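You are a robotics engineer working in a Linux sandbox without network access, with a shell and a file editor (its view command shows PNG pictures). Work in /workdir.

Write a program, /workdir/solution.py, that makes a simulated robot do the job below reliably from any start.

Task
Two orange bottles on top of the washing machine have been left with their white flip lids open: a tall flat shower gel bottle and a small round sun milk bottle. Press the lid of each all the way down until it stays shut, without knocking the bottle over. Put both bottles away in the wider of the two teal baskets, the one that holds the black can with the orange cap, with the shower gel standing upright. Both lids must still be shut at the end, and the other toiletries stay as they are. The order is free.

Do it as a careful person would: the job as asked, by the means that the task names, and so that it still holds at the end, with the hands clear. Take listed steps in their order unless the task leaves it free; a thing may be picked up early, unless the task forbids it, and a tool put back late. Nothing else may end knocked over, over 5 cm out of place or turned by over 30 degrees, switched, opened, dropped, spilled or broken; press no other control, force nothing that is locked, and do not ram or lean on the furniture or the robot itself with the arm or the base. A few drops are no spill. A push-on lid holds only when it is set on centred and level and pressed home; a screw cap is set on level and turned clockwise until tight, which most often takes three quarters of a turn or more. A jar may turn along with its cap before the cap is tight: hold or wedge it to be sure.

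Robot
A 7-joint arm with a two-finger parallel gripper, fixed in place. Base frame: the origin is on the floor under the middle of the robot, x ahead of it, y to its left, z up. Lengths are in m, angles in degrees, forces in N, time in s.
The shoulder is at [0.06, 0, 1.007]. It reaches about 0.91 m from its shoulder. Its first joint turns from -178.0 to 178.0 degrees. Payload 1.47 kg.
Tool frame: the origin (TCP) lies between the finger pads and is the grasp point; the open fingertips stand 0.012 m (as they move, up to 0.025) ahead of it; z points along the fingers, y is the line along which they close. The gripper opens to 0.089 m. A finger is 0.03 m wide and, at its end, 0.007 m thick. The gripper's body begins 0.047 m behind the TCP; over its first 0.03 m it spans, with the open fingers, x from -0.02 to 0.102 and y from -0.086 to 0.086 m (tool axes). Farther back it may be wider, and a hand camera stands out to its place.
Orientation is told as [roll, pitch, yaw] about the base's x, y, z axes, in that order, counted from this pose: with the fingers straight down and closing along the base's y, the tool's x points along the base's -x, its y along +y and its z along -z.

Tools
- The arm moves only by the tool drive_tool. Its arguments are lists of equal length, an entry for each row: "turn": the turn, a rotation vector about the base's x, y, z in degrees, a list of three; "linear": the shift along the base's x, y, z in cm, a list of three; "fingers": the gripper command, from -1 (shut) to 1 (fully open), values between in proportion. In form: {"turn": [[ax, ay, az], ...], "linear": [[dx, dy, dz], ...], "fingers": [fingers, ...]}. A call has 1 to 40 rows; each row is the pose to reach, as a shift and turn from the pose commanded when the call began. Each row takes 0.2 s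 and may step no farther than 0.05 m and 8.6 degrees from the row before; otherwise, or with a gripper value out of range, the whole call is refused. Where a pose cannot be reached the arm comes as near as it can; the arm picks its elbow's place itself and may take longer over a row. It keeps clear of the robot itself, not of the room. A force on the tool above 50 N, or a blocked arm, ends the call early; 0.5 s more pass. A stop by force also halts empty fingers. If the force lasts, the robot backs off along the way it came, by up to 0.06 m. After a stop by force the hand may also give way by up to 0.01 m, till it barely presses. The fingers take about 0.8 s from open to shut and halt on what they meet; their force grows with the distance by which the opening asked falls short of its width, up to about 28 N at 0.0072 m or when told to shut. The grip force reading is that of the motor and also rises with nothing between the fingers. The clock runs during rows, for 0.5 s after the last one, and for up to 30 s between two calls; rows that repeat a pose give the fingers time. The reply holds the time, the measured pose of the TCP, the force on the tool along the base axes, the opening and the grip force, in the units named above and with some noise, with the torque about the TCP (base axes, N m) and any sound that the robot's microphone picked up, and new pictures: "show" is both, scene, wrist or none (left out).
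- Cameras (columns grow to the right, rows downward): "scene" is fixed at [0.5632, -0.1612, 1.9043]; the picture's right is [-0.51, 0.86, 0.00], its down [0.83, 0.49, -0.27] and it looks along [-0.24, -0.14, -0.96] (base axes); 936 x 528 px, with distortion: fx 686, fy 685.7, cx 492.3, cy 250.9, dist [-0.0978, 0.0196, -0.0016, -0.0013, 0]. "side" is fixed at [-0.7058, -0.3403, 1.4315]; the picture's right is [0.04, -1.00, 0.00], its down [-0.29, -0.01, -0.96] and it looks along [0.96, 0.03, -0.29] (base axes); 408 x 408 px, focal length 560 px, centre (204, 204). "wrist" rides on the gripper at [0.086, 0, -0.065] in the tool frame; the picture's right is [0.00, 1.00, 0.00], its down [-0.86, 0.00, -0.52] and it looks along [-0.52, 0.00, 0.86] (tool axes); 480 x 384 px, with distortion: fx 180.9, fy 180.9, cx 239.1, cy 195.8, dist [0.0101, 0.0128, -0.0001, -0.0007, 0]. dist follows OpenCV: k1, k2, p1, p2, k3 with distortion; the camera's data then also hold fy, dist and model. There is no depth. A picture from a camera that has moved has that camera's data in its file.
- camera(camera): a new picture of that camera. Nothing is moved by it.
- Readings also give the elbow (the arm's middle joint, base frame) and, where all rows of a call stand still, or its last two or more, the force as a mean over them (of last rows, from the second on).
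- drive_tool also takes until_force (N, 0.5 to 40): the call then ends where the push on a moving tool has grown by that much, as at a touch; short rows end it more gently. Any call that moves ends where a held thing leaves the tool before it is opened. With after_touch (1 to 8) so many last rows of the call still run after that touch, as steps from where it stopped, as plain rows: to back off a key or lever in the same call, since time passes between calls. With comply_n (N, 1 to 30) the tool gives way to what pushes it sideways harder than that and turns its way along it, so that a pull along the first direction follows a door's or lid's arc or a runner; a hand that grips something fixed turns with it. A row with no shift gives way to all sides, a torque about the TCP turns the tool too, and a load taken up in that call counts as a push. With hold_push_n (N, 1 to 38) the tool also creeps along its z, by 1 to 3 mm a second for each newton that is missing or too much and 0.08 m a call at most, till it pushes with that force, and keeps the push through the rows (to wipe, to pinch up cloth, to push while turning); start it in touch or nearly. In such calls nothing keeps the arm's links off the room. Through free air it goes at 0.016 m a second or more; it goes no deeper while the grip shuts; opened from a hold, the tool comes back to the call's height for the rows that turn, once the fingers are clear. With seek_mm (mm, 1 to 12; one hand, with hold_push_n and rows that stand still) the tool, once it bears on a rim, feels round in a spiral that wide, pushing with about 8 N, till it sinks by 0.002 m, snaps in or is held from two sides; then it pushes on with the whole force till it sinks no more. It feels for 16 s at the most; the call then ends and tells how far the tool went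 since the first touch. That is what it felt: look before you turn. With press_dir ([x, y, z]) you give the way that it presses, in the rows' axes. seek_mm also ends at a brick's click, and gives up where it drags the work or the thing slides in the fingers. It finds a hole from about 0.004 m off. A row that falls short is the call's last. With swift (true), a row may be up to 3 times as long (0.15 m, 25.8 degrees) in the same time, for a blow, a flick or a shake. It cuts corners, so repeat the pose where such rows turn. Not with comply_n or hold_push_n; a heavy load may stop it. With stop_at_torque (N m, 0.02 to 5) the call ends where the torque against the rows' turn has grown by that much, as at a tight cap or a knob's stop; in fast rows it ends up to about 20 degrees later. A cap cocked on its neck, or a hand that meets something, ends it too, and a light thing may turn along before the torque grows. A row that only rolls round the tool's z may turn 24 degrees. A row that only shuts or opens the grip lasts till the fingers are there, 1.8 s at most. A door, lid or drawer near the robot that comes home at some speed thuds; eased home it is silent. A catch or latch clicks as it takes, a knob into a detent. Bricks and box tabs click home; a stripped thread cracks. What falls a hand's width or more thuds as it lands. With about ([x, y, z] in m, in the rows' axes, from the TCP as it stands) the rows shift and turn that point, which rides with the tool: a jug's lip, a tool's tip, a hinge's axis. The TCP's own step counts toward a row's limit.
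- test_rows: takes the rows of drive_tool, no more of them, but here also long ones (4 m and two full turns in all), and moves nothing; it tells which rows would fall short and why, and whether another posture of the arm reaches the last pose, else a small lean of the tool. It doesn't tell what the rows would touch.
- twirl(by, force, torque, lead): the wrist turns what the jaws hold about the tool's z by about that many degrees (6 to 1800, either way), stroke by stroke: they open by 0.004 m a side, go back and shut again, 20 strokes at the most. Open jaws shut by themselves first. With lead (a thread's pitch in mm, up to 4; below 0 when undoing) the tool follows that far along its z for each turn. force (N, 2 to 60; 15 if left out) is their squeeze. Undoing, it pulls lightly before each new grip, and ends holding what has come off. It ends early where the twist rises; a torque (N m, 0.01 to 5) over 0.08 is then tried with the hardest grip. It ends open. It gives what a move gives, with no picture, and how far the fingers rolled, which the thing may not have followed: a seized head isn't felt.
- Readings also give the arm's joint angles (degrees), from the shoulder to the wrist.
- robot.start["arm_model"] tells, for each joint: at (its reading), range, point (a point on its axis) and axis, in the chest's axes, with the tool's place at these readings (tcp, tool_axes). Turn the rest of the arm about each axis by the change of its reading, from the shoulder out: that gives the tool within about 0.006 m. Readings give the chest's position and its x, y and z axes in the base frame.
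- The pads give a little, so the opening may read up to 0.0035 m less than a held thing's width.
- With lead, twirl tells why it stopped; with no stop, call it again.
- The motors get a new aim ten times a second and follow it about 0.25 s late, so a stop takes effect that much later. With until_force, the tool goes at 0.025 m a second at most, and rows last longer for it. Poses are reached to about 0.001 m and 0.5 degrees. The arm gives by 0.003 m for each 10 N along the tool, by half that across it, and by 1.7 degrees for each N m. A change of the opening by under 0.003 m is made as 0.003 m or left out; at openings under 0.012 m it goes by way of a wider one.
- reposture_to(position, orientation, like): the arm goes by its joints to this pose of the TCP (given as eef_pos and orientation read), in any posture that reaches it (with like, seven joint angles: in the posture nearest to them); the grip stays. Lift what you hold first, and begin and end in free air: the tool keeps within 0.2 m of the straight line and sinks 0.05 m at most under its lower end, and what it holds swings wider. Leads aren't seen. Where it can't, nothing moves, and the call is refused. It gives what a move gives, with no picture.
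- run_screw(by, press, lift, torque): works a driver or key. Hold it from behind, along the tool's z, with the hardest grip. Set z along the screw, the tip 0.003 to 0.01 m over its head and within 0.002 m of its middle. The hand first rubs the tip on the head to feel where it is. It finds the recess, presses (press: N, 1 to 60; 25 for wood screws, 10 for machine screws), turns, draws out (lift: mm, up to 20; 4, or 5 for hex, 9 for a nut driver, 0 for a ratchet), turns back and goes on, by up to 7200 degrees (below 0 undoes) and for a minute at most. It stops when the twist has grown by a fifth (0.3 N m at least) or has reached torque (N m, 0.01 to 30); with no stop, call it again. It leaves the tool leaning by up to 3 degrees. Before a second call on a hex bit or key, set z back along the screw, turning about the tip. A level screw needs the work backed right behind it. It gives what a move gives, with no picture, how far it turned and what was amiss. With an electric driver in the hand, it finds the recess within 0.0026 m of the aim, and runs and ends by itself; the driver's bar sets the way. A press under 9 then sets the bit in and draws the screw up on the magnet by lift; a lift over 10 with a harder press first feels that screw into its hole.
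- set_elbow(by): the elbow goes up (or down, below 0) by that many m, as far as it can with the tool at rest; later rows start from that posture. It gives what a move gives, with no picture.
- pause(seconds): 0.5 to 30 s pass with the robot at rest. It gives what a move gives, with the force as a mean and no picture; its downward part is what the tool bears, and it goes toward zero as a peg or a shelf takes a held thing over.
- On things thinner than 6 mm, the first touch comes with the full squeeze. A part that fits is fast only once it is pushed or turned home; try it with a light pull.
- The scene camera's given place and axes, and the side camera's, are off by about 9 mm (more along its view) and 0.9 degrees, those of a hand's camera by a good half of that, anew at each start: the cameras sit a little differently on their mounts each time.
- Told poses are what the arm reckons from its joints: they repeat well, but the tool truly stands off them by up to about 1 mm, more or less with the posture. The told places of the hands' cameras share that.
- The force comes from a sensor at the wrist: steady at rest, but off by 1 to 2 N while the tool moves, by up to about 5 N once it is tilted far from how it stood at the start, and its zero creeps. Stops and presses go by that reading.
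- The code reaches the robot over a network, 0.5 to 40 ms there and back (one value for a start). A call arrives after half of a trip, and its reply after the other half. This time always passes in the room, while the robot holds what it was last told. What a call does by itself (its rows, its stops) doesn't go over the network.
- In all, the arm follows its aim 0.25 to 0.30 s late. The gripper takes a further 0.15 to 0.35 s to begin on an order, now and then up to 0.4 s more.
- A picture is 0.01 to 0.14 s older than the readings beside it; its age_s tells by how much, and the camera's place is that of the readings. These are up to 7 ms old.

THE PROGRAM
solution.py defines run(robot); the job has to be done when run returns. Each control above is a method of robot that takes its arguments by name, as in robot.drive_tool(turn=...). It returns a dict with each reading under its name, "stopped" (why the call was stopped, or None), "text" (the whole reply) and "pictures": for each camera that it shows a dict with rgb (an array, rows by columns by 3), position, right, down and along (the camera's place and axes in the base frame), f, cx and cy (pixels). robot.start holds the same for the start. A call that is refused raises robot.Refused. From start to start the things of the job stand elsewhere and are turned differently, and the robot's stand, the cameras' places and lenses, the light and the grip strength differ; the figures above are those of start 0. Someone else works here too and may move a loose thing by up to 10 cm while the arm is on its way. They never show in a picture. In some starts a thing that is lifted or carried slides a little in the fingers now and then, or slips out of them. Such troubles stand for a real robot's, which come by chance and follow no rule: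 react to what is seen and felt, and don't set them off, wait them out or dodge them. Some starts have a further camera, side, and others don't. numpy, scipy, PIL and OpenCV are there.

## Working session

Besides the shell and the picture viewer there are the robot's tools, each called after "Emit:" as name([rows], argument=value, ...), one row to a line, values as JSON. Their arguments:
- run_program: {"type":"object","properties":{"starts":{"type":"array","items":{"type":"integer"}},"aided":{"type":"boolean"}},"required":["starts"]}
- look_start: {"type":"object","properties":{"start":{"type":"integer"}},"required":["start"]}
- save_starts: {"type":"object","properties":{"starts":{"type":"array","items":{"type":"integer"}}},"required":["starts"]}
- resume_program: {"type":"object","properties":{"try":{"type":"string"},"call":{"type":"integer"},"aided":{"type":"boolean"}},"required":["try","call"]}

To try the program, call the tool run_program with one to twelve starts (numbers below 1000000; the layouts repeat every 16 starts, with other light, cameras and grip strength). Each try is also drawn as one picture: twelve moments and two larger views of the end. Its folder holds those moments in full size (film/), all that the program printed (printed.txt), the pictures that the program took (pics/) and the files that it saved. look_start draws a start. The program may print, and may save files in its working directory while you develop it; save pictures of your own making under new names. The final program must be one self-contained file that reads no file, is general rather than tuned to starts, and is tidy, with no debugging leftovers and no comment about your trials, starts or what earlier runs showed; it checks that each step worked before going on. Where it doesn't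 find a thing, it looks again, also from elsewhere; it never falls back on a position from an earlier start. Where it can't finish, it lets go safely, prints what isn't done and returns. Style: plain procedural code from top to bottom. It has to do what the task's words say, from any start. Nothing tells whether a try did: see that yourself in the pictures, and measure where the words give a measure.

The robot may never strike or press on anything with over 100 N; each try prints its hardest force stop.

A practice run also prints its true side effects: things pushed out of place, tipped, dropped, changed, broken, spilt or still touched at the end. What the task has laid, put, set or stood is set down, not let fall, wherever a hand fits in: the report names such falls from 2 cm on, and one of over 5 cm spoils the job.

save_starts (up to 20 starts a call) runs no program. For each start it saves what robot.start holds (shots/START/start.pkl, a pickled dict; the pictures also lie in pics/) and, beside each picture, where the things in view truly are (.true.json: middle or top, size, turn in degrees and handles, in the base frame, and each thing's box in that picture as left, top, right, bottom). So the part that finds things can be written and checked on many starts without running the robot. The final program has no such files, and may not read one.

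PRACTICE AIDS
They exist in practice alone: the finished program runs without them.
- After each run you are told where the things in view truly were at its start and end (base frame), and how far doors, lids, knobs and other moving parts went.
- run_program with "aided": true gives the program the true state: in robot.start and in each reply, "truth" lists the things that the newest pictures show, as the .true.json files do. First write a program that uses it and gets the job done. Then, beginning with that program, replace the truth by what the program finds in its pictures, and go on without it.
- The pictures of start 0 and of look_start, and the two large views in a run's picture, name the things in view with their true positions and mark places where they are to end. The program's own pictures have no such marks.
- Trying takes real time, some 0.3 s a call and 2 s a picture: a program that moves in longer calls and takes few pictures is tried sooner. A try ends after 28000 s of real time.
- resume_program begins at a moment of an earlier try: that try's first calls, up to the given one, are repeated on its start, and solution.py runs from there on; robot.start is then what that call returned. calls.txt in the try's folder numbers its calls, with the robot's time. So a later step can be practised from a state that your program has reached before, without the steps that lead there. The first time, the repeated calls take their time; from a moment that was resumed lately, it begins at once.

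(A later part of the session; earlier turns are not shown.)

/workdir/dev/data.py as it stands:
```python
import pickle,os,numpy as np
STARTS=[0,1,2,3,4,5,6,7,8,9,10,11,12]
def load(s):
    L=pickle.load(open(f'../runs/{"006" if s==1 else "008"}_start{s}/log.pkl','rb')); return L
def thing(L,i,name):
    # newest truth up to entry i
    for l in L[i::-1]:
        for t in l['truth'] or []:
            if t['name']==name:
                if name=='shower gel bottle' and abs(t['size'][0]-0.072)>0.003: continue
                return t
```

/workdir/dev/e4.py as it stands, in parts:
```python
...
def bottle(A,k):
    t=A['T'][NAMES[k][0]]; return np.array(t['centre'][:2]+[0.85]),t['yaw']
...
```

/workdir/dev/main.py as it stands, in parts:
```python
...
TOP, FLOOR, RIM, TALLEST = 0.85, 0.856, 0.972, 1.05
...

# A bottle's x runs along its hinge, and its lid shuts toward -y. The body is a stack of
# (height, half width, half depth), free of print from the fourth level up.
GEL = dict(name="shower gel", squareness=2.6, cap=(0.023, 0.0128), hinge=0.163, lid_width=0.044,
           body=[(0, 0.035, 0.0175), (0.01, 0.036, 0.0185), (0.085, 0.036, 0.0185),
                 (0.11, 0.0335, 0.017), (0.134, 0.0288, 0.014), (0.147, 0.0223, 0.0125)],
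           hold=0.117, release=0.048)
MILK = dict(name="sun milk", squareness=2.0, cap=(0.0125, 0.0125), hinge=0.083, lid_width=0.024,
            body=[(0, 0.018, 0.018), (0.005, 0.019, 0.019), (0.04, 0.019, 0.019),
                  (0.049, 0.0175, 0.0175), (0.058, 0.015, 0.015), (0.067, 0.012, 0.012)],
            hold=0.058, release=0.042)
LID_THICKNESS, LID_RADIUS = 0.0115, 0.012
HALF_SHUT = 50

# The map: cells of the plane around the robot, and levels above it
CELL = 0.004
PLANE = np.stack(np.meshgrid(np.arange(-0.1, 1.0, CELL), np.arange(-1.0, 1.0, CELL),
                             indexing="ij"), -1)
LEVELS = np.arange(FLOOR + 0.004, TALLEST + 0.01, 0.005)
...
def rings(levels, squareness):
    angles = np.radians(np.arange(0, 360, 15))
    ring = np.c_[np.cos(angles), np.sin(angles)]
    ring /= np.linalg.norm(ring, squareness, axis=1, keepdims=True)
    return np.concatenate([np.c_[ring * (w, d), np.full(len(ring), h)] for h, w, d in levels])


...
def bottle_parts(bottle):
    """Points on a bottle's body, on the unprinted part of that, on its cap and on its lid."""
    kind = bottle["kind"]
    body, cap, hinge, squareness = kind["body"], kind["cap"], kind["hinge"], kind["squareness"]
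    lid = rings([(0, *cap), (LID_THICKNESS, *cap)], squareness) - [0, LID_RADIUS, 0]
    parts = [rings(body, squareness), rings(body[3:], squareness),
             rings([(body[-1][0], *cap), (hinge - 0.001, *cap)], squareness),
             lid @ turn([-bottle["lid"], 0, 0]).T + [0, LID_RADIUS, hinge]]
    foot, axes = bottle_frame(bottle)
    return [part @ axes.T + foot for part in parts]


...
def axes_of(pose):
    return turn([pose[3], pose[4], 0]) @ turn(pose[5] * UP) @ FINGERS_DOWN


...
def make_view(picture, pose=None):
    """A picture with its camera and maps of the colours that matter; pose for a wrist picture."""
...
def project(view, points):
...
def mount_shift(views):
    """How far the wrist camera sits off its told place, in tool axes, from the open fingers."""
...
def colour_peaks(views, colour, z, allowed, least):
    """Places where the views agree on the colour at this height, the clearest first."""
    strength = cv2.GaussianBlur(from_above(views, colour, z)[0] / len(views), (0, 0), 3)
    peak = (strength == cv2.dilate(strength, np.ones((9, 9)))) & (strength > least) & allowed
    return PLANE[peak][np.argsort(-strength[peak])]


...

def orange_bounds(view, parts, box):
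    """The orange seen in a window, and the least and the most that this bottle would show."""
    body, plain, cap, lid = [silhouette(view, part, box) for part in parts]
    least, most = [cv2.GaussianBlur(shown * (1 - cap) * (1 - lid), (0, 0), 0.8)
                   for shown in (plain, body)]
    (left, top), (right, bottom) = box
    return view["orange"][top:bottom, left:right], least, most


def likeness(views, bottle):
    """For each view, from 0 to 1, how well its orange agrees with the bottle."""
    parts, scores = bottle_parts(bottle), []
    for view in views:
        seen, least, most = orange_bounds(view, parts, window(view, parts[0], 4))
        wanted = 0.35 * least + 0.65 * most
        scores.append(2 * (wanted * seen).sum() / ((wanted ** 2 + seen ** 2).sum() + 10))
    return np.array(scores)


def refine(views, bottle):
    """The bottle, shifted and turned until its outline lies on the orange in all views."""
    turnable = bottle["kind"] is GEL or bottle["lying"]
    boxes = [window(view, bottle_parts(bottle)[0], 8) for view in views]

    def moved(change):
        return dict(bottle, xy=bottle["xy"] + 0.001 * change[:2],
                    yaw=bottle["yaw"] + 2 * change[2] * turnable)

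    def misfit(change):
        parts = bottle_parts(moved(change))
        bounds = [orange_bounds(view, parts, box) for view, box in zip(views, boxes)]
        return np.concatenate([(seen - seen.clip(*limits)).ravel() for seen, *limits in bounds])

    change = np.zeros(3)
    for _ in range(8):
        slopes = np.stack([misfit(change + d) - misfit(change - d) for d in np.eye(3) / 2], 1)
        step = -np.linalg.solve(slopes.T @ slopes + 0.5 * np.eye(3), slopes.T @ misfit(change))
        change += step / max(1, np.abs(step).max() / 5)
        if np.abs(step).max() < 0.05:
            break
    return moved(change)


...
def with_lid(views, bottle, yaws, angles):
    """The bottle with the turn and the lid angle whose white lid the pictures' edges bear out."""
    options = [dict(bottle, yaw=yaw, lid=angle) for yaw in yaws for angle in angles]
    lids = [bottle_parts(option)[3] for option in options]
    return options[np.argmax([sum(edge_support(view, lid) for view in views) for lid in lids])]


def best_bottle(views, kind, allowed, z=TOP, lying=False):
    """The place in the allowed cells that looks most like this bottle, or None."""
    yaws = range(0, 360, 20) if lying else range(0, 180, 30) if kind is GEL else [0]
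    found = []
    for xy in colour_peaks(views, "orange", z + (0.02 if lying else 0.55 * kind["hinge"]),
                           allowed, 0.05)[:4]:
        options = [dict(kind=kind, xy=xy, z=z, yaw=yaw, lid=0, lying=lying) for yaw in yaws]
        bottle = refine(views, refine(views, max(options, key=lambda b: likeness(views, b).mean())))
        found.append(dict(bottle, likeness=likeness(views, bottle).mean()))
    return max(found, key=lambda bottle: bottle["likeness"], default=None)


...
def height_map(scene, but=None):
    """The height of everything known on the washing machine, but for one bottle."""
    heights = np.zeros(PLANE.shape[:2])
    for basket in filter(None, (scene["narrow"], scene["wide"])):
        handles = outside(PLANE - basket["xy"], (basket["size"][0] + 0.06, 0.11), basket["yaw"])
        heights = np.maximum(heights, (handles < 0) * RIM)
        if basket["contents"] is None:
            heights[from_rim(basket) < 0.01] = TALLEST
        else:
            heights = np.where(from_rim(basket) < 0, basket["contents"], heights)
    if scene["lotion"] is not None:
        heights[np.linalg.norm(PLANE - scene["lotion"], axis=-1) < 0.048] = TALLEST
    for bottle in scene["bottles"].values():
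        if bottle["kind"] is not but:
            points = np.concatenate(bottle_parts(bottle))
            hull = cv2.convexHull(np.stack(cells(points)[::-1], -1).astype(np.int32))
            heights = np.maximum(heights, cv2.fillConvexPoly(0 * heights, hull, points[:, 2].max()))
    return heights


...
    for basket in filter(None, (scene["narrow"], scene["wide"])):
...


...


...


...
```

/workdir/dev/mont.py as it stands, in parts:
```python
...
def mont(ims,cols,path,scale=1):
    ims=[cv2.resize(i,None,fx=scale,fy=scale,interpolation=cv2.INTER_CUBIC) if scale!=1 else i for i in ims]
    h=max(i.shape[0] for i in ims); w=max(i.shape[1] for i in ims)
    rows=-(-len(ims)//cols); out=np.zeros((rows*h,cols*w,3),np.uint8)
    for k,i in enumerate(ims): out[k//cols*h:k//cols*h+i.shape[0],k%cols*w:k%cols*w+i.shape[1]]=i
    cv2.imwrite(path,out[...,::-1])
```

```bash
        view["position"] += axes_of(pose) @ arm["mount"]
    return view


def look_from(arm, poses):
    """Wrist views from these poses, the nearer end first. The first ones settle the camera's place."""
    if np.abs(poses[0] - here(arm)).sum() > np.abs(poses[-1] - here(arm)).sum():
        poses = poses[::-1]
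    views = []
    for pose in poses:
        travel(arm, pose, OPEN)
        raise_elbow(arm)
        views.append(look(arm))
    if arm["mount"] is None:
        arm["mount"] = mount_shift(views)
        for view in views:
            view["position"] += axes_of(view["pose"]) @ arm["mount"]
    return views


def look_around(arm, xy):
    return look_from(arm, [upright(xy, TALLEST + 0.045, bearing(xy) + roll)
                           for roll in (60, 140, 220, 300)])


def look_from_afar(arm):
    return [make_view(arm["robot"].camera(camera="scene")["pictures"]["scene"])]


# ---------------------------------------------------------------- taking stock

def free_top(scene, kind):
    """The cells within reach where this bottle may stand: beside the baskets and the other bottle."""
    allowed = np.linalg.norm(PLANE - SHOULDER[:2], axis=-1) < 0.85
    for basket in filter(None, (scene["narrow"], scene["wide"])):
        allowed &= from_rim(basket) > 0
    return allowed


def note_baskets(scene, views):
    wide = find_basket(views, WIDE)
    if wide["score"] > 0.42:
        narrow = find_basket(views, NARROW, from_rim(wide) > 0.07)
        scene["wide"], scene["narrow"] = wide, narrow if narrow["score"] > 0.25 else None


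def note_lotion(scene, views):
    for xy in colour_peaks(views, "pink", TOP + 0.11, free_top(scene, None), 0.3)[:1]:
        scene["lotion"] = xy


def sweep_places():
    return [SHOULDER[:2] + radius * heading(angle)[:2]
            for radius in (0.5, 0.35) for angle in range(-75, 80, 30)]


def places_to_look(arm, scene, kind):
    """Where the bottle was last seen, where the scene camera sees orange, then all within reach."""
    if kind["name"] in scene["bottles"]:
        yield scene["bottles"][kind["name"]]["xy"]
    views = look_from_afar(arm)
    rough = best_bottle(views, kind, free_top(scene, kind))
    if rough:
        yield rough["xy"]
    yield from sweep_places()


def find_bottle(arm, scene, kind):
    """Look around the bottle for its place, its turn and the angle of its lid."""
    for xy in places_to_look(arm, scene, kind):
        for _ in range(3):
            views = look_around(arm, xy)
            bottle = best_bottle(views, kind, free_top(scene, kind))
            if not bottle or bottle["likeness"] < 0.45:
                break
            centred, xy = np.linalg.norm(bottle["xy"] - xy) < 0.045, bottle["xy"]
            yaws = bottle["yaw"] + (np.array([0, 180]) if kind is GEL else np.arange(0, 360, 4))
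            bottle = refine(views, with_lid(views, bottle, yaws, (0, 50, 65, 80, 100, 115)))
            if centred and np.sort(likeness(views, bottle))[1] > 0.72:
                note_lotion(scene, views)
                scene["bottles"][kind["name"]] = bottle
                if kind is GEL and MILK["name"] not in scene["bottles"]:
                    other = best_bottle(views, MILK, free_top(scene, MILK)
                                        & (np.linalg.norm(PLANE - xy, axis=-1) > 0.04))
                    if other and other["likeness"] > 0.45:
                        scene["bottles"][MILK["name"]] = other
                return bottle
    raise RuntimeError("it was not found")


def survey_basket(arm, scene):
    """Look into the wide basket from six places for its rim and for what stands in it."""
    for _ in range(3):
        centre = scene["wide"]["xy"]
        along = turn(scene["wide"]["yaw"] * UP)[:2, :2]
        yaw = bearing(centre) + 180
        eyes = centre + np.array([(-0.07, -0.08), (0, -0.08), (0.08, -0.08),
                                  (0.08, 0.08), (0, 0.08), (-0.07, 0.08)]) @ along.T
        views = look_from(arm, [upright(eye + 0.086 * heading(yaw)[:2], 1.14, yaw) for eye in eyes])
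        near = np.linalg.norm(PLANE - centre, axis=-1) < 0.15
        wide = find_basket(views, WIDE, near)
        wide = scene["wide"] = find_basket(views, WIDE, near, wide["yaw"] + np.arange(-3, 4))
        if wide["score"] > 0.5 and np.linalg.norm(wide["xy"] - centre) < 0.05:
            wide["contents"] = contents_of(views, wide)
            return views
    raise RuntimeError("the wide basket was not found")


def look_closely(arm, scene, bottle, yaw, opening, angles=None):
    """From just above the bottle, make sure that it still stands as it was seen."""
    kind = bottle["kind"]
    pose = within_reach(upright(bottle["xy"], TOP + kind["hinge"] + 0.075, yaw))
    pose[2] += max(0, lift_needed(height_map(scene, kind), hand_at(pose, opening), 0.012))
    if np.linalg.norm(here(arm)[:2] - pose[:2]) < 0.06 and abs(here(arm)[5] - yaw) < 30:
        move(arm, at_height(here(arm), max(here(arm)[2], pose[2])), pose)
    else:
        travel(arm, pose, opening)
    views = [look(arm)]
    seen = refine(views, bottle)
    if likeness(views, seen)[0] < 0.7 or np.linalg.norm(seen["xy"] - bottle["xy"]) > 0.008:
        raise RuntimeError("it no longer stands where it was seen")
    return views, seen


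# ---------------------------------------------------------------- shutting a lid

def swing_poses(bottle, lean, flip):
    """Poses that pinch the open lid by its sides and carry it about its hinge to half shut."""
    hinge, forward = hinge_of(bottle)
    axis = np.cross(UP, forward)
    axes = turn(axis * lean) @ turn((bottle["yaw"] + 90 + flip) * UP) @ FINGERS_DOWN
    along = axes[:, 2]
    middle = turn(-axis * bottle["lid"]) @ (LID_RADIUS * forward + LID_THICKNESS / 2 * UP)
    tips = middle + 0.006 * along + 0.005 * np.cross(axis, along)
    tcp = tips - tip_ahead(bottle["kind"]["lid_width"]) * along
    swings = [turn(axis * angle) for angle in np.linspace(0, bottle["lid"] - HALF_SHUT, 15)]
    return [pose_of(hinge + swing @ tcp, swing @ axes) for swing in swings]


def plan_swing(scene, bottle):
    """The lean and the side of the hand that leave the swing most room."""
    room, rated = room_from(height_map(scene, bottle["kind"])), []
    for lean in range(-55, 20, 5):
        for flip in (0, 180):
            poses = swing_poses(bottle, lean, flip)[::7]
            poses += [backed_off(poses[0], 0.035), backed_off(poses[-1], 0.035)]
            if all(in_reach(pose) and roll_is_free(pose) for pose in poses):
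                free = min(clearance(room, hand_at(pose, bottle["kind"]["lid_width"] + 0.02))
                           for pose in poses)
                if free > 0.003:
                    rated.append((min(free, 0.025) - 0.0003 * abs(lean + 25), lean, flip))
    if not rated:
        raise RuntimeError("there is no room to swing its lid")
    return max(rated)[1:]


def swing_lid(arm, scene, bottle):
    """Bring the lid to half shut while bearing down a little, which keeps the bottle on its foot."""
    width = bottle["kind"]["lid_width"]
    lean, flip = plan_swing(scene, bottle)
    yaw = swing_poses(bottle, lean, flip)[0][5]
    look_closely(arm, scene, bottle, yaw, width + 0.02)
    poses = swing_poses(bottle, lean, flip)
    before = backed_off(poses[0], 0.035)
    move(arm, at_height(before, max(before[2], here(arm)[2])), before)
    move(arm, poses[0], step=0.015)
    if abs(grip(arm, width - 0.006) - width) > 0.003:
        raise RuntimeError("its lid was not between the fingers")
    sinks = np.linspace(0.002, 0.0034, len(poses))
    poses = [at_height(pose, pose[2] - sink) for pose, sink in zip(poses, sinks)]
    follow(arm, poses[:1] * 2 + poses, tolerance=0.008)
    grip(arm, width + 0.02)
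    move(arm, backed_off(poses[-1], 0.04))
    return dict(bottle, lid=HALF_SHUT), poses[-1][5]


def press_lid(arm, scene, bottle, yaw):
    """Stroke the lid down with the shut fingertips and press it until it stays shut."""
    hinge, forward = hinge_of(bottle)
    tip = tip_ahead(0)

    def over(ahead, above):
        return upright((hinge + ahead * forward)[:2], hinge[2] + above + tip, yaw)

    def lid_height(ahead):
        move(arm, over(ahead, 0.02), about=tip)
        if not move(arm, over(ahead, 0.006), about=tip, until_force=2):
            raise RuntimeError("its lid was not under the fingertips")
        return hand_at(here(arm), 0)[:, 2].min() - hinge[2]

    grip(arm, 0)
    if bottle["lid"] > 0:
        move(arm, over(0.002, 0.034), about=tip)
        move(arm, over(0.002, 0.03), over(0.003, 0.025), over(0.008, 0.021), over(0.013, 0.016),
             step=0.004, about=tip)
    for ahead in (0.016, 0.026, 0.032):
        before, depth, clicked = lid_height(ahead), 0, False
        while not clicked and depth < 0.045:
            now = drive(arm, np.outer([0.0015, 0.003, 0.003], -UP))
            depth, clicked = depth + 0.003, "click" in now["text"]
            if now["stopped"] or now["ft_force"][2] > 44:
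                break
        drive(arm, np.outer([0.3, 0.6, 1, 1], (depth + 0.008) * UP))
        after = lid_height(ahead)
        move(arm, over(ahead, 0.03), about=tip)
        if after < 0.0132 or (clicked and after < before - 0.0015):
            return dict(bottle, lid=0)
    raise RuntimeError("its lid does not stay shut")


def shut_lid(arm, scene, bottle):
    kind = bottle["kind"]
    if bottle["lid"] > HALF_SHUT:
        bottle, yaw = swing_lid(arm, scene, bottle)
    else:
        yaw = plan_grasp(scene, bottle, bottle["yaw"] + np.array([90, 270]), 0, here(arm)[5])[5]
    views, seen = look_closely(arm, scene, bottle, yaw, kind["lid_width"] + 0.02)
    bottle = press_lid(arm, scene, dict(bottle, xy=(bottle["xy"] + seen["xy"]) / 2), yaw)
    scene["bottles"][kind["name"]] = bottle
    return bottle


# ---------------------------------------------------------------- putting a bottle away

def hold_height(kind):
    """The height of the TCP above the foot of a bottle in the hand."""
    return kind["hold"] + tip_ahead(0.032)


def load_points(kind, yaw):
    """Points on a bottle in the upright hand, and on that hand as it lets go, about the foot."""
    bottle = dict(kind=kind, xy=np.zeros(2), z=0.0, yaw=yaw, lid=0, lying=False)
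    hand = hand_at(upright([0, 0], hold_height(kind), yaw), kind["release"])
    foot = bottle_parts(bottle)[0][24:48] * [1, 1, 0]
    return np.r_[foot, foot / 2, [np.zeros(3)]], hand


def spots_for(room, basket, kind):
    """Rows of (room, x, y, yaw) for standing the bottle on the basket's floor, the best first."""
    places = PLANE[from_rim(basket) < -0.036]
    places, spots = np.c_[places, np.full(len(places), FLOOR)], []
    for yaw in bearing(basket["xy"]) + np.arange(45, 316, 10):
        foot, hand = load_points(kind, yaw)
        free = clearance(room, places[:, None] + foot)
        fits = places[free > 0]
        free = np.minimum(free[free > 0], clearance(room, fits[:, None] + hand))
        spots.append(np.c_[free, fits[:, :2], np.full(len(fits), yaw)])
    spots = np.concatenate(spots)
    return spots[np.argsort(-spots[:, 0])]


def plan_spot(scene, kind, next_kind):
    """The foot's place and the hand's yaw with the most room, also for the bottle that comes next."""
    room = room_from(height_map(scene, kind))
    spots = spots_for(room, scene["wide"], kind)[:1500:5]
    later = spots_for(room, scene["wide"], next_kind)[:600:5] if next_kind else []
    if not len(spots) or spots[0, 0] < 0.001:
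        raise RuntimeError("no free place for it shows in the basket")
    if len(later):
        needed = np.array([np.concatenate(load_points(next_kind, yaw)) + [x, y, FLOOR]
                           for _, x, y, yaw in later])
        above = (needed[..., 2] > FLOOR + kind["hinge"] + 0.02)
        size = 2 * np.array(kind["body"][1][1:])
        left = [np.minimum((outside(needed[..., :2] - [x, y], size, yaw, 0.015) + above).min(1),
                           later[:, 0]).max() for _, x, y, yaw in spots]
        spots = spots[np.argsort(-np.minimum(spots[:, 0], left) - 0.1 * spots[:, 0])]
    return spots[0, 1:3], spots[0, 3]


def plan_grasp(scene, bottle, yaws, opening, wanted_yaw):
    """The grasp from above with the most room, and with little turning to the wanted yaw."""
    kind, rated = bottle["kind"], []
    room = room_from(height_map(scene, kind))
    for yaw in bearing(bottle["xy"]) + (yaws - bearing(bottle["xy"])) % 360:
        pose = within_reach(upright(bottle["xy"], TOP + hold_height(kind), yaw))
        free = clearance(room, hand_at(pose, opening))
        if roll_is_free(pose) and free > 0.002:
            rated.append((min(free, 0.02) - 2e-5 * abs(yaw - wanted_yaw), *pose))
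    if not rated:
        raise RuntimeError("there is no room for the hand around it")
    return np.array(max(rated)[1:])


def plan_carry(scene, kind, start, end):
    """Poses from start to end that stay low and go around other things rather than over them."""
    heights = height_map(scene, kind)
    shares = np.linspace(0, 1, 25)
    yaws = start[5] + shares * (end[5] - start[5])
    loads = np.array([np.concatenate(load_points(kind, yaw)) for yaw in yaws])
    bends = (start[:2] + end[:2]) / 2 + grid(*[np.arange(-0.16, 0.17, 0.02)] * 2)
    first, second = [np.linalg.norm(bends - pose[:2], axis=1)[:, None] + 1e-6 for pose in (start, end)]
    gone = shares * (first + second)
    paths = (start[:2] + ramp(gone, 0, first)[..., None] * (bends - start[:2])[:, None]
             + ramp(gone, first, first + second)[..., None] * (end[:2] - bends)[:, None])
    feet = np.dstack([paths, np.full(gone.shape, TOP)])
    lifts = ndimage.maximum_filter1d(lift_needed(heights, feet[:, :, None] + loads, 0.022), 3)
    lifts = np.minimum(np.maximum.accumulate(lifts, 1), np.maximum.accumulate(lifts[:, ::-1], 1)[:, ::-1])
    risk = 0.05 + lifts + 0.2 * (heights[cells(feet)] > 0)
    best = (risk.mean(1) * gone[:, -1]).argmin()
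    return [upright(xy, TOP + lift + hold_height(kind), yaw)
            for xy, lift, yaw in zip(paths[best], lifts[best], yaws)]


def set_down(arm, pose, about):
    """Lower what is held to the pose until it bears; it may have slid down in the fingers."""
    move(arm, at_height(pose, pose[2] + 0.028), step=0.025, about=about)
    for _ in range(4):
        before = here(arm)[2]
        if not move(arm, at_height(pose, pose[2] - 0.008), about=about, until_force=2.5):
            return
        if here(arm)[2] < pose[2] + 0.003 or here(arm)[2] > before - 0.003:
            return


def put_away(arm, scene, bottle, next_kind):
    kind = bottle["kind"]
    note_lotion(scene, survey_basket(arm, scene))
    xy, yaw = plan_spot(scene, kind, next_kind)
    about = hold_height(kind)
    goal = upright(xy, FLOOR + about, yaw)
    yaws = bottle["yaw"] + (np.array([0, 180]) if kind is GEL else np.arange(0, 360, 15))
    opening = kind["release"] + 0.012
    grasp = plan_grasp(scene, bottle, yaws, opening, yaw)
    way = plan_carry(scene, kind, grasp, goal)
    views, seen = look_closely(arm, scene, bottle, grasp[5], opening)
    grasp[:2] += (seen["xy"] - bottle["xy"]) / 2
    move(arm, grasp, step=0.02)
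    if not 0.022 < grip(arm, 0) < 0.04:
        raise RuntimeError("it was not between the fingers")
    arm["taken_at"] = grasp
    move(arm, *way, step=0.03, about=about)
    look(arm)
    set_down(arm, goal, about)
    grip(arm, kind["release"])
    arm["taken_at"] = None
    move(arm, at_height(here(arm), here(arm)[2] + 0.1), step=0.025)
    scene["bottles"][kind["name"]] = dict(bottle, xy=xy, z=FLOOR,
                                          yaw=bottle["yaw"] + yaw - grasp[5])


def let_go(arm):
    """Set down what is still held where it was taken, open a little and rise."""
    if arm["taken_at"] is not None and arm["now"]["gripper_width"] > 0.015:
        high = TALLEST + 0.02 + arm["taken_at"][2] - TOP
        move(arm, at_height(here(arm), high), at_height(arm["taken_at"], high))
        set_down(arm, arm["taken_at"], 0.0)
    arm["taken_at"] = None
    grip(arm, min(arm["now"]["gripper_width"] + 0.014, OPEN))
    move(arm, backed_off(here(arm), 0.04), tolerance=0.02)


def run(robot):
    arm = dict(robot=robot, now=robot.start, opening=OPEN, mount=None, taken_at=None)
    scene = dict(wide=None, narrow=None, lotion=None, bottles={})
    raise_elbow(arm)
    note_baskets(scene, look_from_afar(arm))
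    for kind, next_kind in ((GEL, MILK), (MILK, None)):
        for _ in range(4):
            try:
                bottle = shut_lid(arm, scene, find_bottle(arm, scene, kind))
                put_away(arm, scene, bottle, next_kind)
                break
            except (RuntimeError, robot.Refused) as trouble:
                print(f"Trouble with the {kind['name']}: {trouble}.")
                let_go(arm)
    survey_basket(arm, scene)
E
cat > c13.py <<'E'
from data import *; from mont import mont
import main as m, time, cv2
from main import *
ims=[]
for s in (0,3,7,10,11):
    L=load(s); mk=lambda tag:[make_view(l['pic'],l['q']) for l in L if l['tag']==tag]
    O=mk('gel_orbit'); B=mk('gel_basket'); t0=time.time(); sh=mount_shift(O[:4])
    for v in O+B: v['position']+=axes_of(v['pose'])@sh
    scene=dict(wide=None,narrow=None,lotion=None,bottles={}); note_baskets(scene,[make_view(L[0]['pic'])]); note_lotion(scene,O[::2])
    for k,n in((GEL,'shower gel bottle'),(MILK,'travel bottle')):
        t=thing(L,7,n); V=O[::2]; b=best_bottle(V,k,free_top(scene,k)); yaws=b["yaw"]+(np.array([0,180]) if k is GEL else np.arange(0,360,4))
        b=refine(V,with_lid(V,b,yaws,(0,50,65,80,100,115))); print(s,k['name'],((b['xy']-t['centre'][:2])*1000).round(1),round((b['yaw']-t['yaw']+180)%360-180),b['lid'],likeness(V,b).round(2)); scene['bottles'][k['name']]=b
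    w=find_basket(B,WIDE); w=scene['wide']=find_basket(B,WIDE,True,w['yaw']+np.arange(-3,4)); w['contents']=contents_of(B,w)
    print('  lotion',((scene['lotion']-thing(L,7,'lotion bottle')['centre'][:2])*1000).round(),'basket',((w['xy']-thing(L,15,'big teal basket')['top'][:2])*1000).round(1),w['yaw'],w['score'],round(time.time()-t0,1))
    marks=[]
    for k,nk in((GEL,MILK),(MILK,None)):
        t0=time.time(); b=scene['bottles'][k['name']]; sw=plan_swing(scene,b); xy,yaw=plan_spot(scene,k,nk); room=room_from(height_map(scene,k)); P=[p+[*xy,FLOOR] for p in load_points(k,yaw)]
        g=plan_grasp(scene,b,b['yaw']+(np.array([0,180]) if k is GEL else np.arange(0,360,15)),k['release']+0.012,yaw); way=plan_carry(scene,k,g,upright(xy,0,yaw))
        print('  ',k['name'],sw,((xy-w['xy'])@turn(w['yaw']*UP)[:2,:2]).round(3),round(yaw),[round(float(clearance(room,p)),4) for p in P],round(time.time()-t0,1),[int((q[2]-hold_height(k)-TOP)*1000) for q in way[::2]])
        H=height_map(scene); im=cv2.applyColorMap((ramp(H,0.84,1.06)*255).astype(np.uint8),cv2.COLORMAP_TURBO)[...,::-1].copy()
        for p in P+[np.array(way)[:,:3]]: p=p[p[:,2]<1.04] if p is P[1] else p; im[cells(p)]=255
        ims.append(cv2.resize(im[85:225,85:255],None,fx=2.4,fy=2.4,interpolation=cv2.INTER_NEAREST))
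        scene['bottles'][k['name']]=dict(b,xy=xy,z=FLOOR,yaw=yaw,lid=0)
mont(ims[::2]+ims[1::2],5,'/tmp/a.png')
E
time python c13.py
```

```text
0 shower gel [-0.1  0.2] 3 100 [0.93 0.9  0.82 0.83]
0 sun milk [ 0.9 -0. ] -3 100 [0.83 0.84 0.83 0.72]
  lotion [ -4. -12.] basket [ 1.2 -0.6] 4 0.6948025 5.0Traceback (most recent call last):
  File "/workdir/dev/c13.py", line 18, in <module>
    g=plan_grasp(scene,b,b['yaw']+(np.array([0,180]) if k is GEL else np.arange(0,360,15)),k['release']+0.012,yaw); way=plan_carry(scene,k,g,upright(xy,0,yaw))
  File "/workdir/dev/main.py", line 808, in plan_grasp
    raise RuntimeError("there is no room for the hand around it")
RuntimeError: there is no room for the hand around it

real	0m8.589s
user	0m7.805s
sys	0m0.477s
```

View /tmp/a.png

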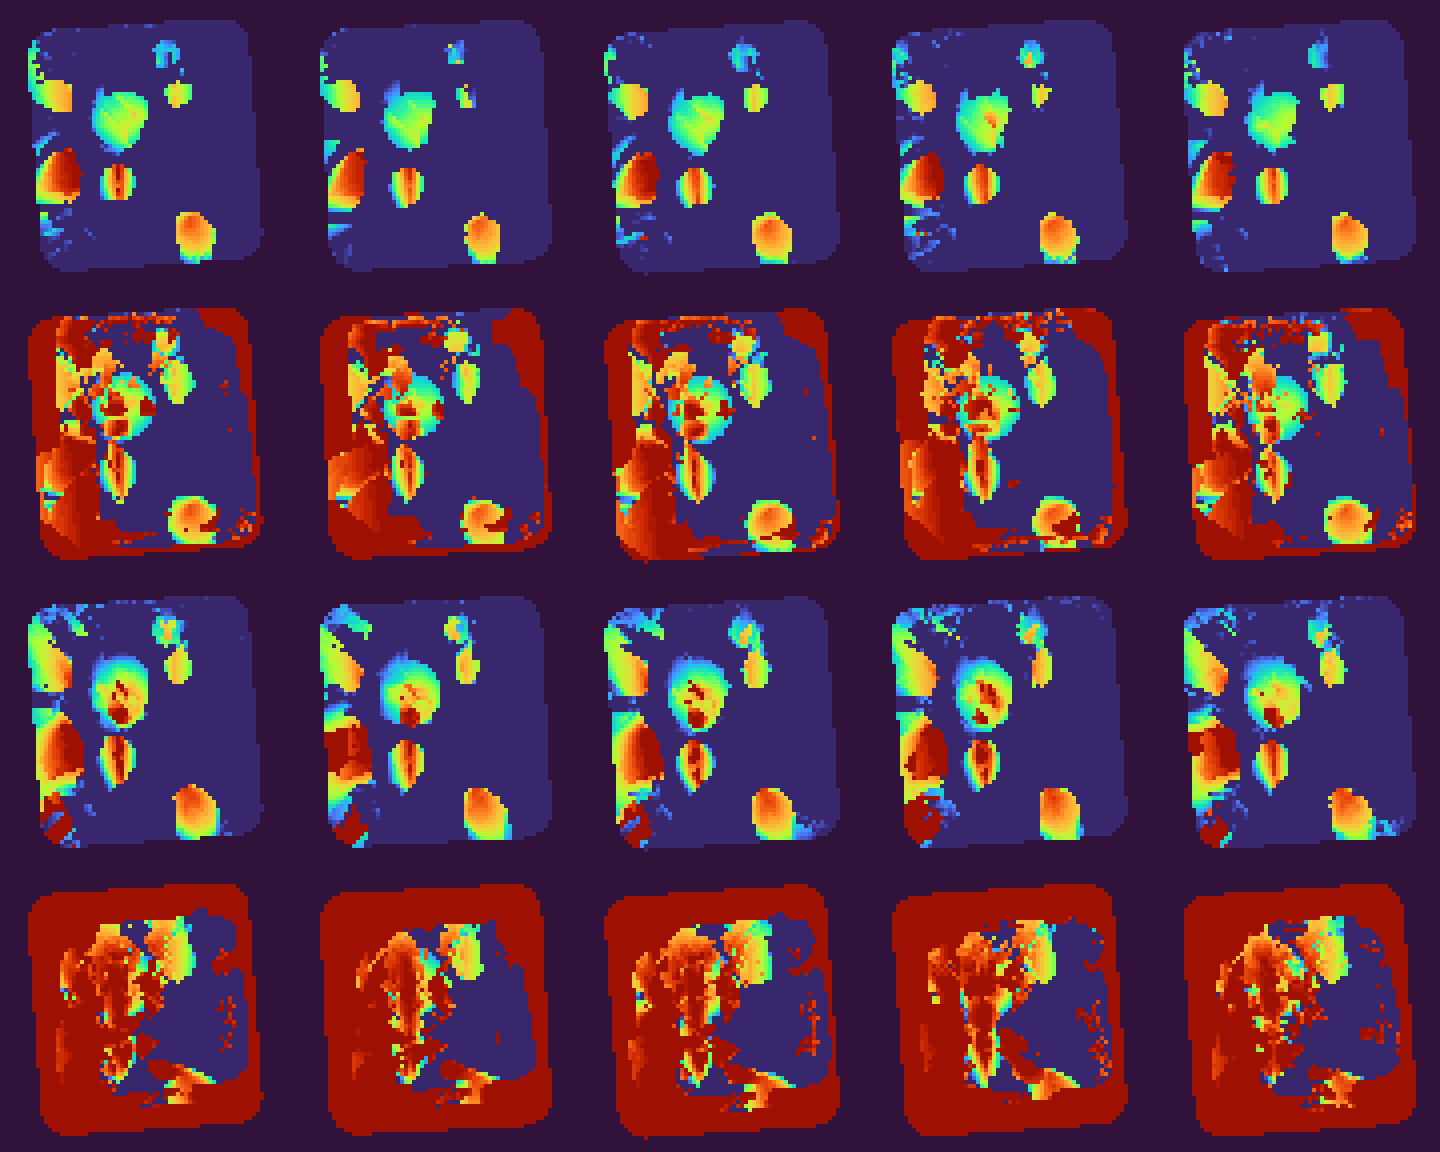

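```bash
cd /workdir/dev; python - <<'E'
s=open('main.py').read()
a=s.index("# A bottle's x runs"); b=s.index("HALF_SHUT = 50")
s=s[:a]+'''# A bottle's x runs along its hinge, and its lid shuts toward -y. The body is a stack of
# (height, half width, half depth), free of print from the fourth level up. The lid is given by
# its half width, half depth and middle. The lotion is only in the way; its "lid" is the spout.
GEL = dict(name="shower gel", colour="orange", squareness=2.6, hinge=0.163,
           body=[(0, 0.035, 0.0175), (0.01, 0.036, 0.0185), (0.085, 0.036, 0.0185),
                 (0.11, 0.0335, 0.017), (0.134, 0.0288, 0.014), (0.147, 0.0223, 0.0125)],
           cap=(0.023, 0.0128), lid=(0.023, 0.0128, 0), pinch=0.044, hold=0.117, release=0.048)
MILK = dict(name="sun milk", colour="orange", squareness=2.0, hinge=0.083,
            body=[(0, 0.018, 0.018), (0.005, 0.019, 0.019), (0.04, 0.019, 0.019),
                  (0.049, 0.0175, 0.0175), (0.058, 0.015, 0.015), (0.067, 0.012, 0.012)],
            cap=(0.0125, 0.0125), lid=(0.0125, 0.0125, 0), pinch=0.024, hold=0.058, release=0.042)
LOTION = dict(name="lotion", colour="pink", squareness=2.0, hinge=0.183,
              body=[(0, 0.026, 0.026), (0.005, 0.027, 0.027), (0.09, 0.027, 0.027),
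                    (0.105, 0.027, 0.027), (0.125, 0.022, 0.022), (0.142, 0.014, 0.014)],
              cap=(0.014, 0.014), lid=(0.005, 0.02, 0.026))
LID_THICKNESS, LID_RADIUS = 0.0115, 0.012
'''+s[b:]
s=s.replace('''    lid = rings([(0, *cap), (LID_THICKNESS, *cap)], squareness) - [0, LID_RADIUS, 0]
''','''    *size, middle = kind["lid"]
    lid = rings([(0, *size), (LID_THICKNESS, *size)], squareness) - [0, LID_RADIUS + middle, 0]
''').replace('"lid_width"','"pinch"')
s=s.replace('''def orange_bounds(view, parts, box):
    """The orange seen in a window, and the least and the most that this bottle would show."""''','''def colour_bounds(view, colour, parts, box):
    """The colour seen in a window, and the least and the most of it that this bottle would show."""''').replace('view["orange"][top:bottom','view[colour][top:bottom')
s=s.replace('''    """For each view, from 0 to 1, how well its orange agrees with the bottle."""
    parts, scores = bottle_parts(bottle), []''','''    """For each view, from 0 to 1, how well its colour agrees with the bottle."""
    parts, colour, scores = bottle_parts(bottle), bottle["kind"]["colour"], []''').replace("orange_bounds(view, parts, window","colour_bounds(view, colour, parts, window")
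s=s.replace('''lies on the orange in all views."""
    turnable = bottle["kind"] is GEL or bottle["lying"]''','''lies on its colour in all views."""
    colour, turnable = bottle["kind"]["colour"], bottle["kind"] is GEL or bottle["lying"]''').replace("[orange_bounds(view, parts, box)","[colour_bounds(view, colour, parts, box)")
s=s.replace('colour_peaks(views, "orange", z','colour_peaks(views, kind["colour"], z')
s=s.replace('''    if scene["lotion"] is not None:
        heights[np.linalg.norm(PLANE - scene["lotion"], axis=-1) < 0.048] = TALLEST
''','')
a=s.index("def note_lotion"); b=s.index("def sweep_places")
s=s[:a]+'''def note_lotion(scene, views):
    lotion = best_bottle(views, LOTION, free_top(scene, LOTION))
    if lotion and lotion["likeness"] > 0.5:
        scene["bottles"][LOTION["name"]] = with_lid(views, lotion, range(0, 360, 6), [0])


'''+s[b:]
s=s.replace("narrow=None, lotion=None,","narrow=None,")
open('main.py','w').write(s)
E
cat > c14.py <<'E'
from data import *; from mont import mont
import cv2
from main import *
ims=[]
for s in STARTS:
    L=load(s); mk=lambda tag:[make_view(l['pic'],l['q']) for l in L if l['tag']==tag]
    O=mk('gel_orbit'); sh=mount_shift(O[:4])
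    for v in O: v['position']+=axes_of(v['pose'])@sh
    scene=dict(wide=None,narrow=None,bottles={}); note_baskets(scene,[make_view(L[0]['pic'])]); note_lotion(scene,O[::2]); b=scene['bottles'].get('lotion')
    if not b: print(s,'none'); continue
    t=thing(L,7,'lotion bottle'); print(s,((b['xy']-t['centre'][:2])*1000).round(1),b['yaw'],t['yaw'],likeness(O[::2],b).round(2))
    if s in(0,3,6):
      for v in O[::2]+O[1:2]:
        im=cv2.resize(v['rgb'],None,fx=2,fy=2,interpolation=cv2.INTER_CUBIC)
        for p,c in zip(bottle_parts(b),((0,255,0),(0,0,255),(255,255,0),(255,0,0))): cv2.polylines(im,[cv2.convexHull((project(v,p)*2+0.5).round().astype(np.int32))],True,c)
        ims.append(cv2.getRectSubPix(im,(340,340),tuple(map(float,2*project(v,np.r_[b['xy'],1.0])))))
mont(ims,5,'/tmp/a.png')
E
python c14.py
```

```text
0 [0.7 0.2] 168 -110.0 [0.87 0.8  0.89 0.82]
1 [-0.1 -0. ] 162 -110.0 [0.84 0.75 0.89 0.93]
2 [1.6 2.8] 312 -110.0 [0.84 0.82 0.88 0.82]
3 [0.5 1.1] 174 -110.0 [0.86 0.8  0.89 0.93]
4 [ 1.4 -2. ] 264 -110.0 [0.77 0.86 0.93 0.79]
5 [0.2 1.1] 156 -110.0 [0.84 0.81 0.87 0.91]
6 [0.6 0. ] 234 -110.0 [0.87 0.79 0.91 0.95]
7 [-0.9  1.7] 144 -110.0 [0.87 0.84 0.88 0.93]
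8 [0.3 1. ] 168 -110.0 [0.87 0.77 0.9  0.89]
9 [-1.1  1.5] 180 -110.0 [0.87 0.84 0.9  0.93]
10 [0.7 0.2] 180 -110.0 [0.86 0.79 0.89 0.93]
11 [-0.2  1.3] 96 -110.0 [0.8  0.87 0.91 0.86]
12 [ 1.1 -0. ] 186 -110.0 [0.85 0.78 0.9  0.93]
```

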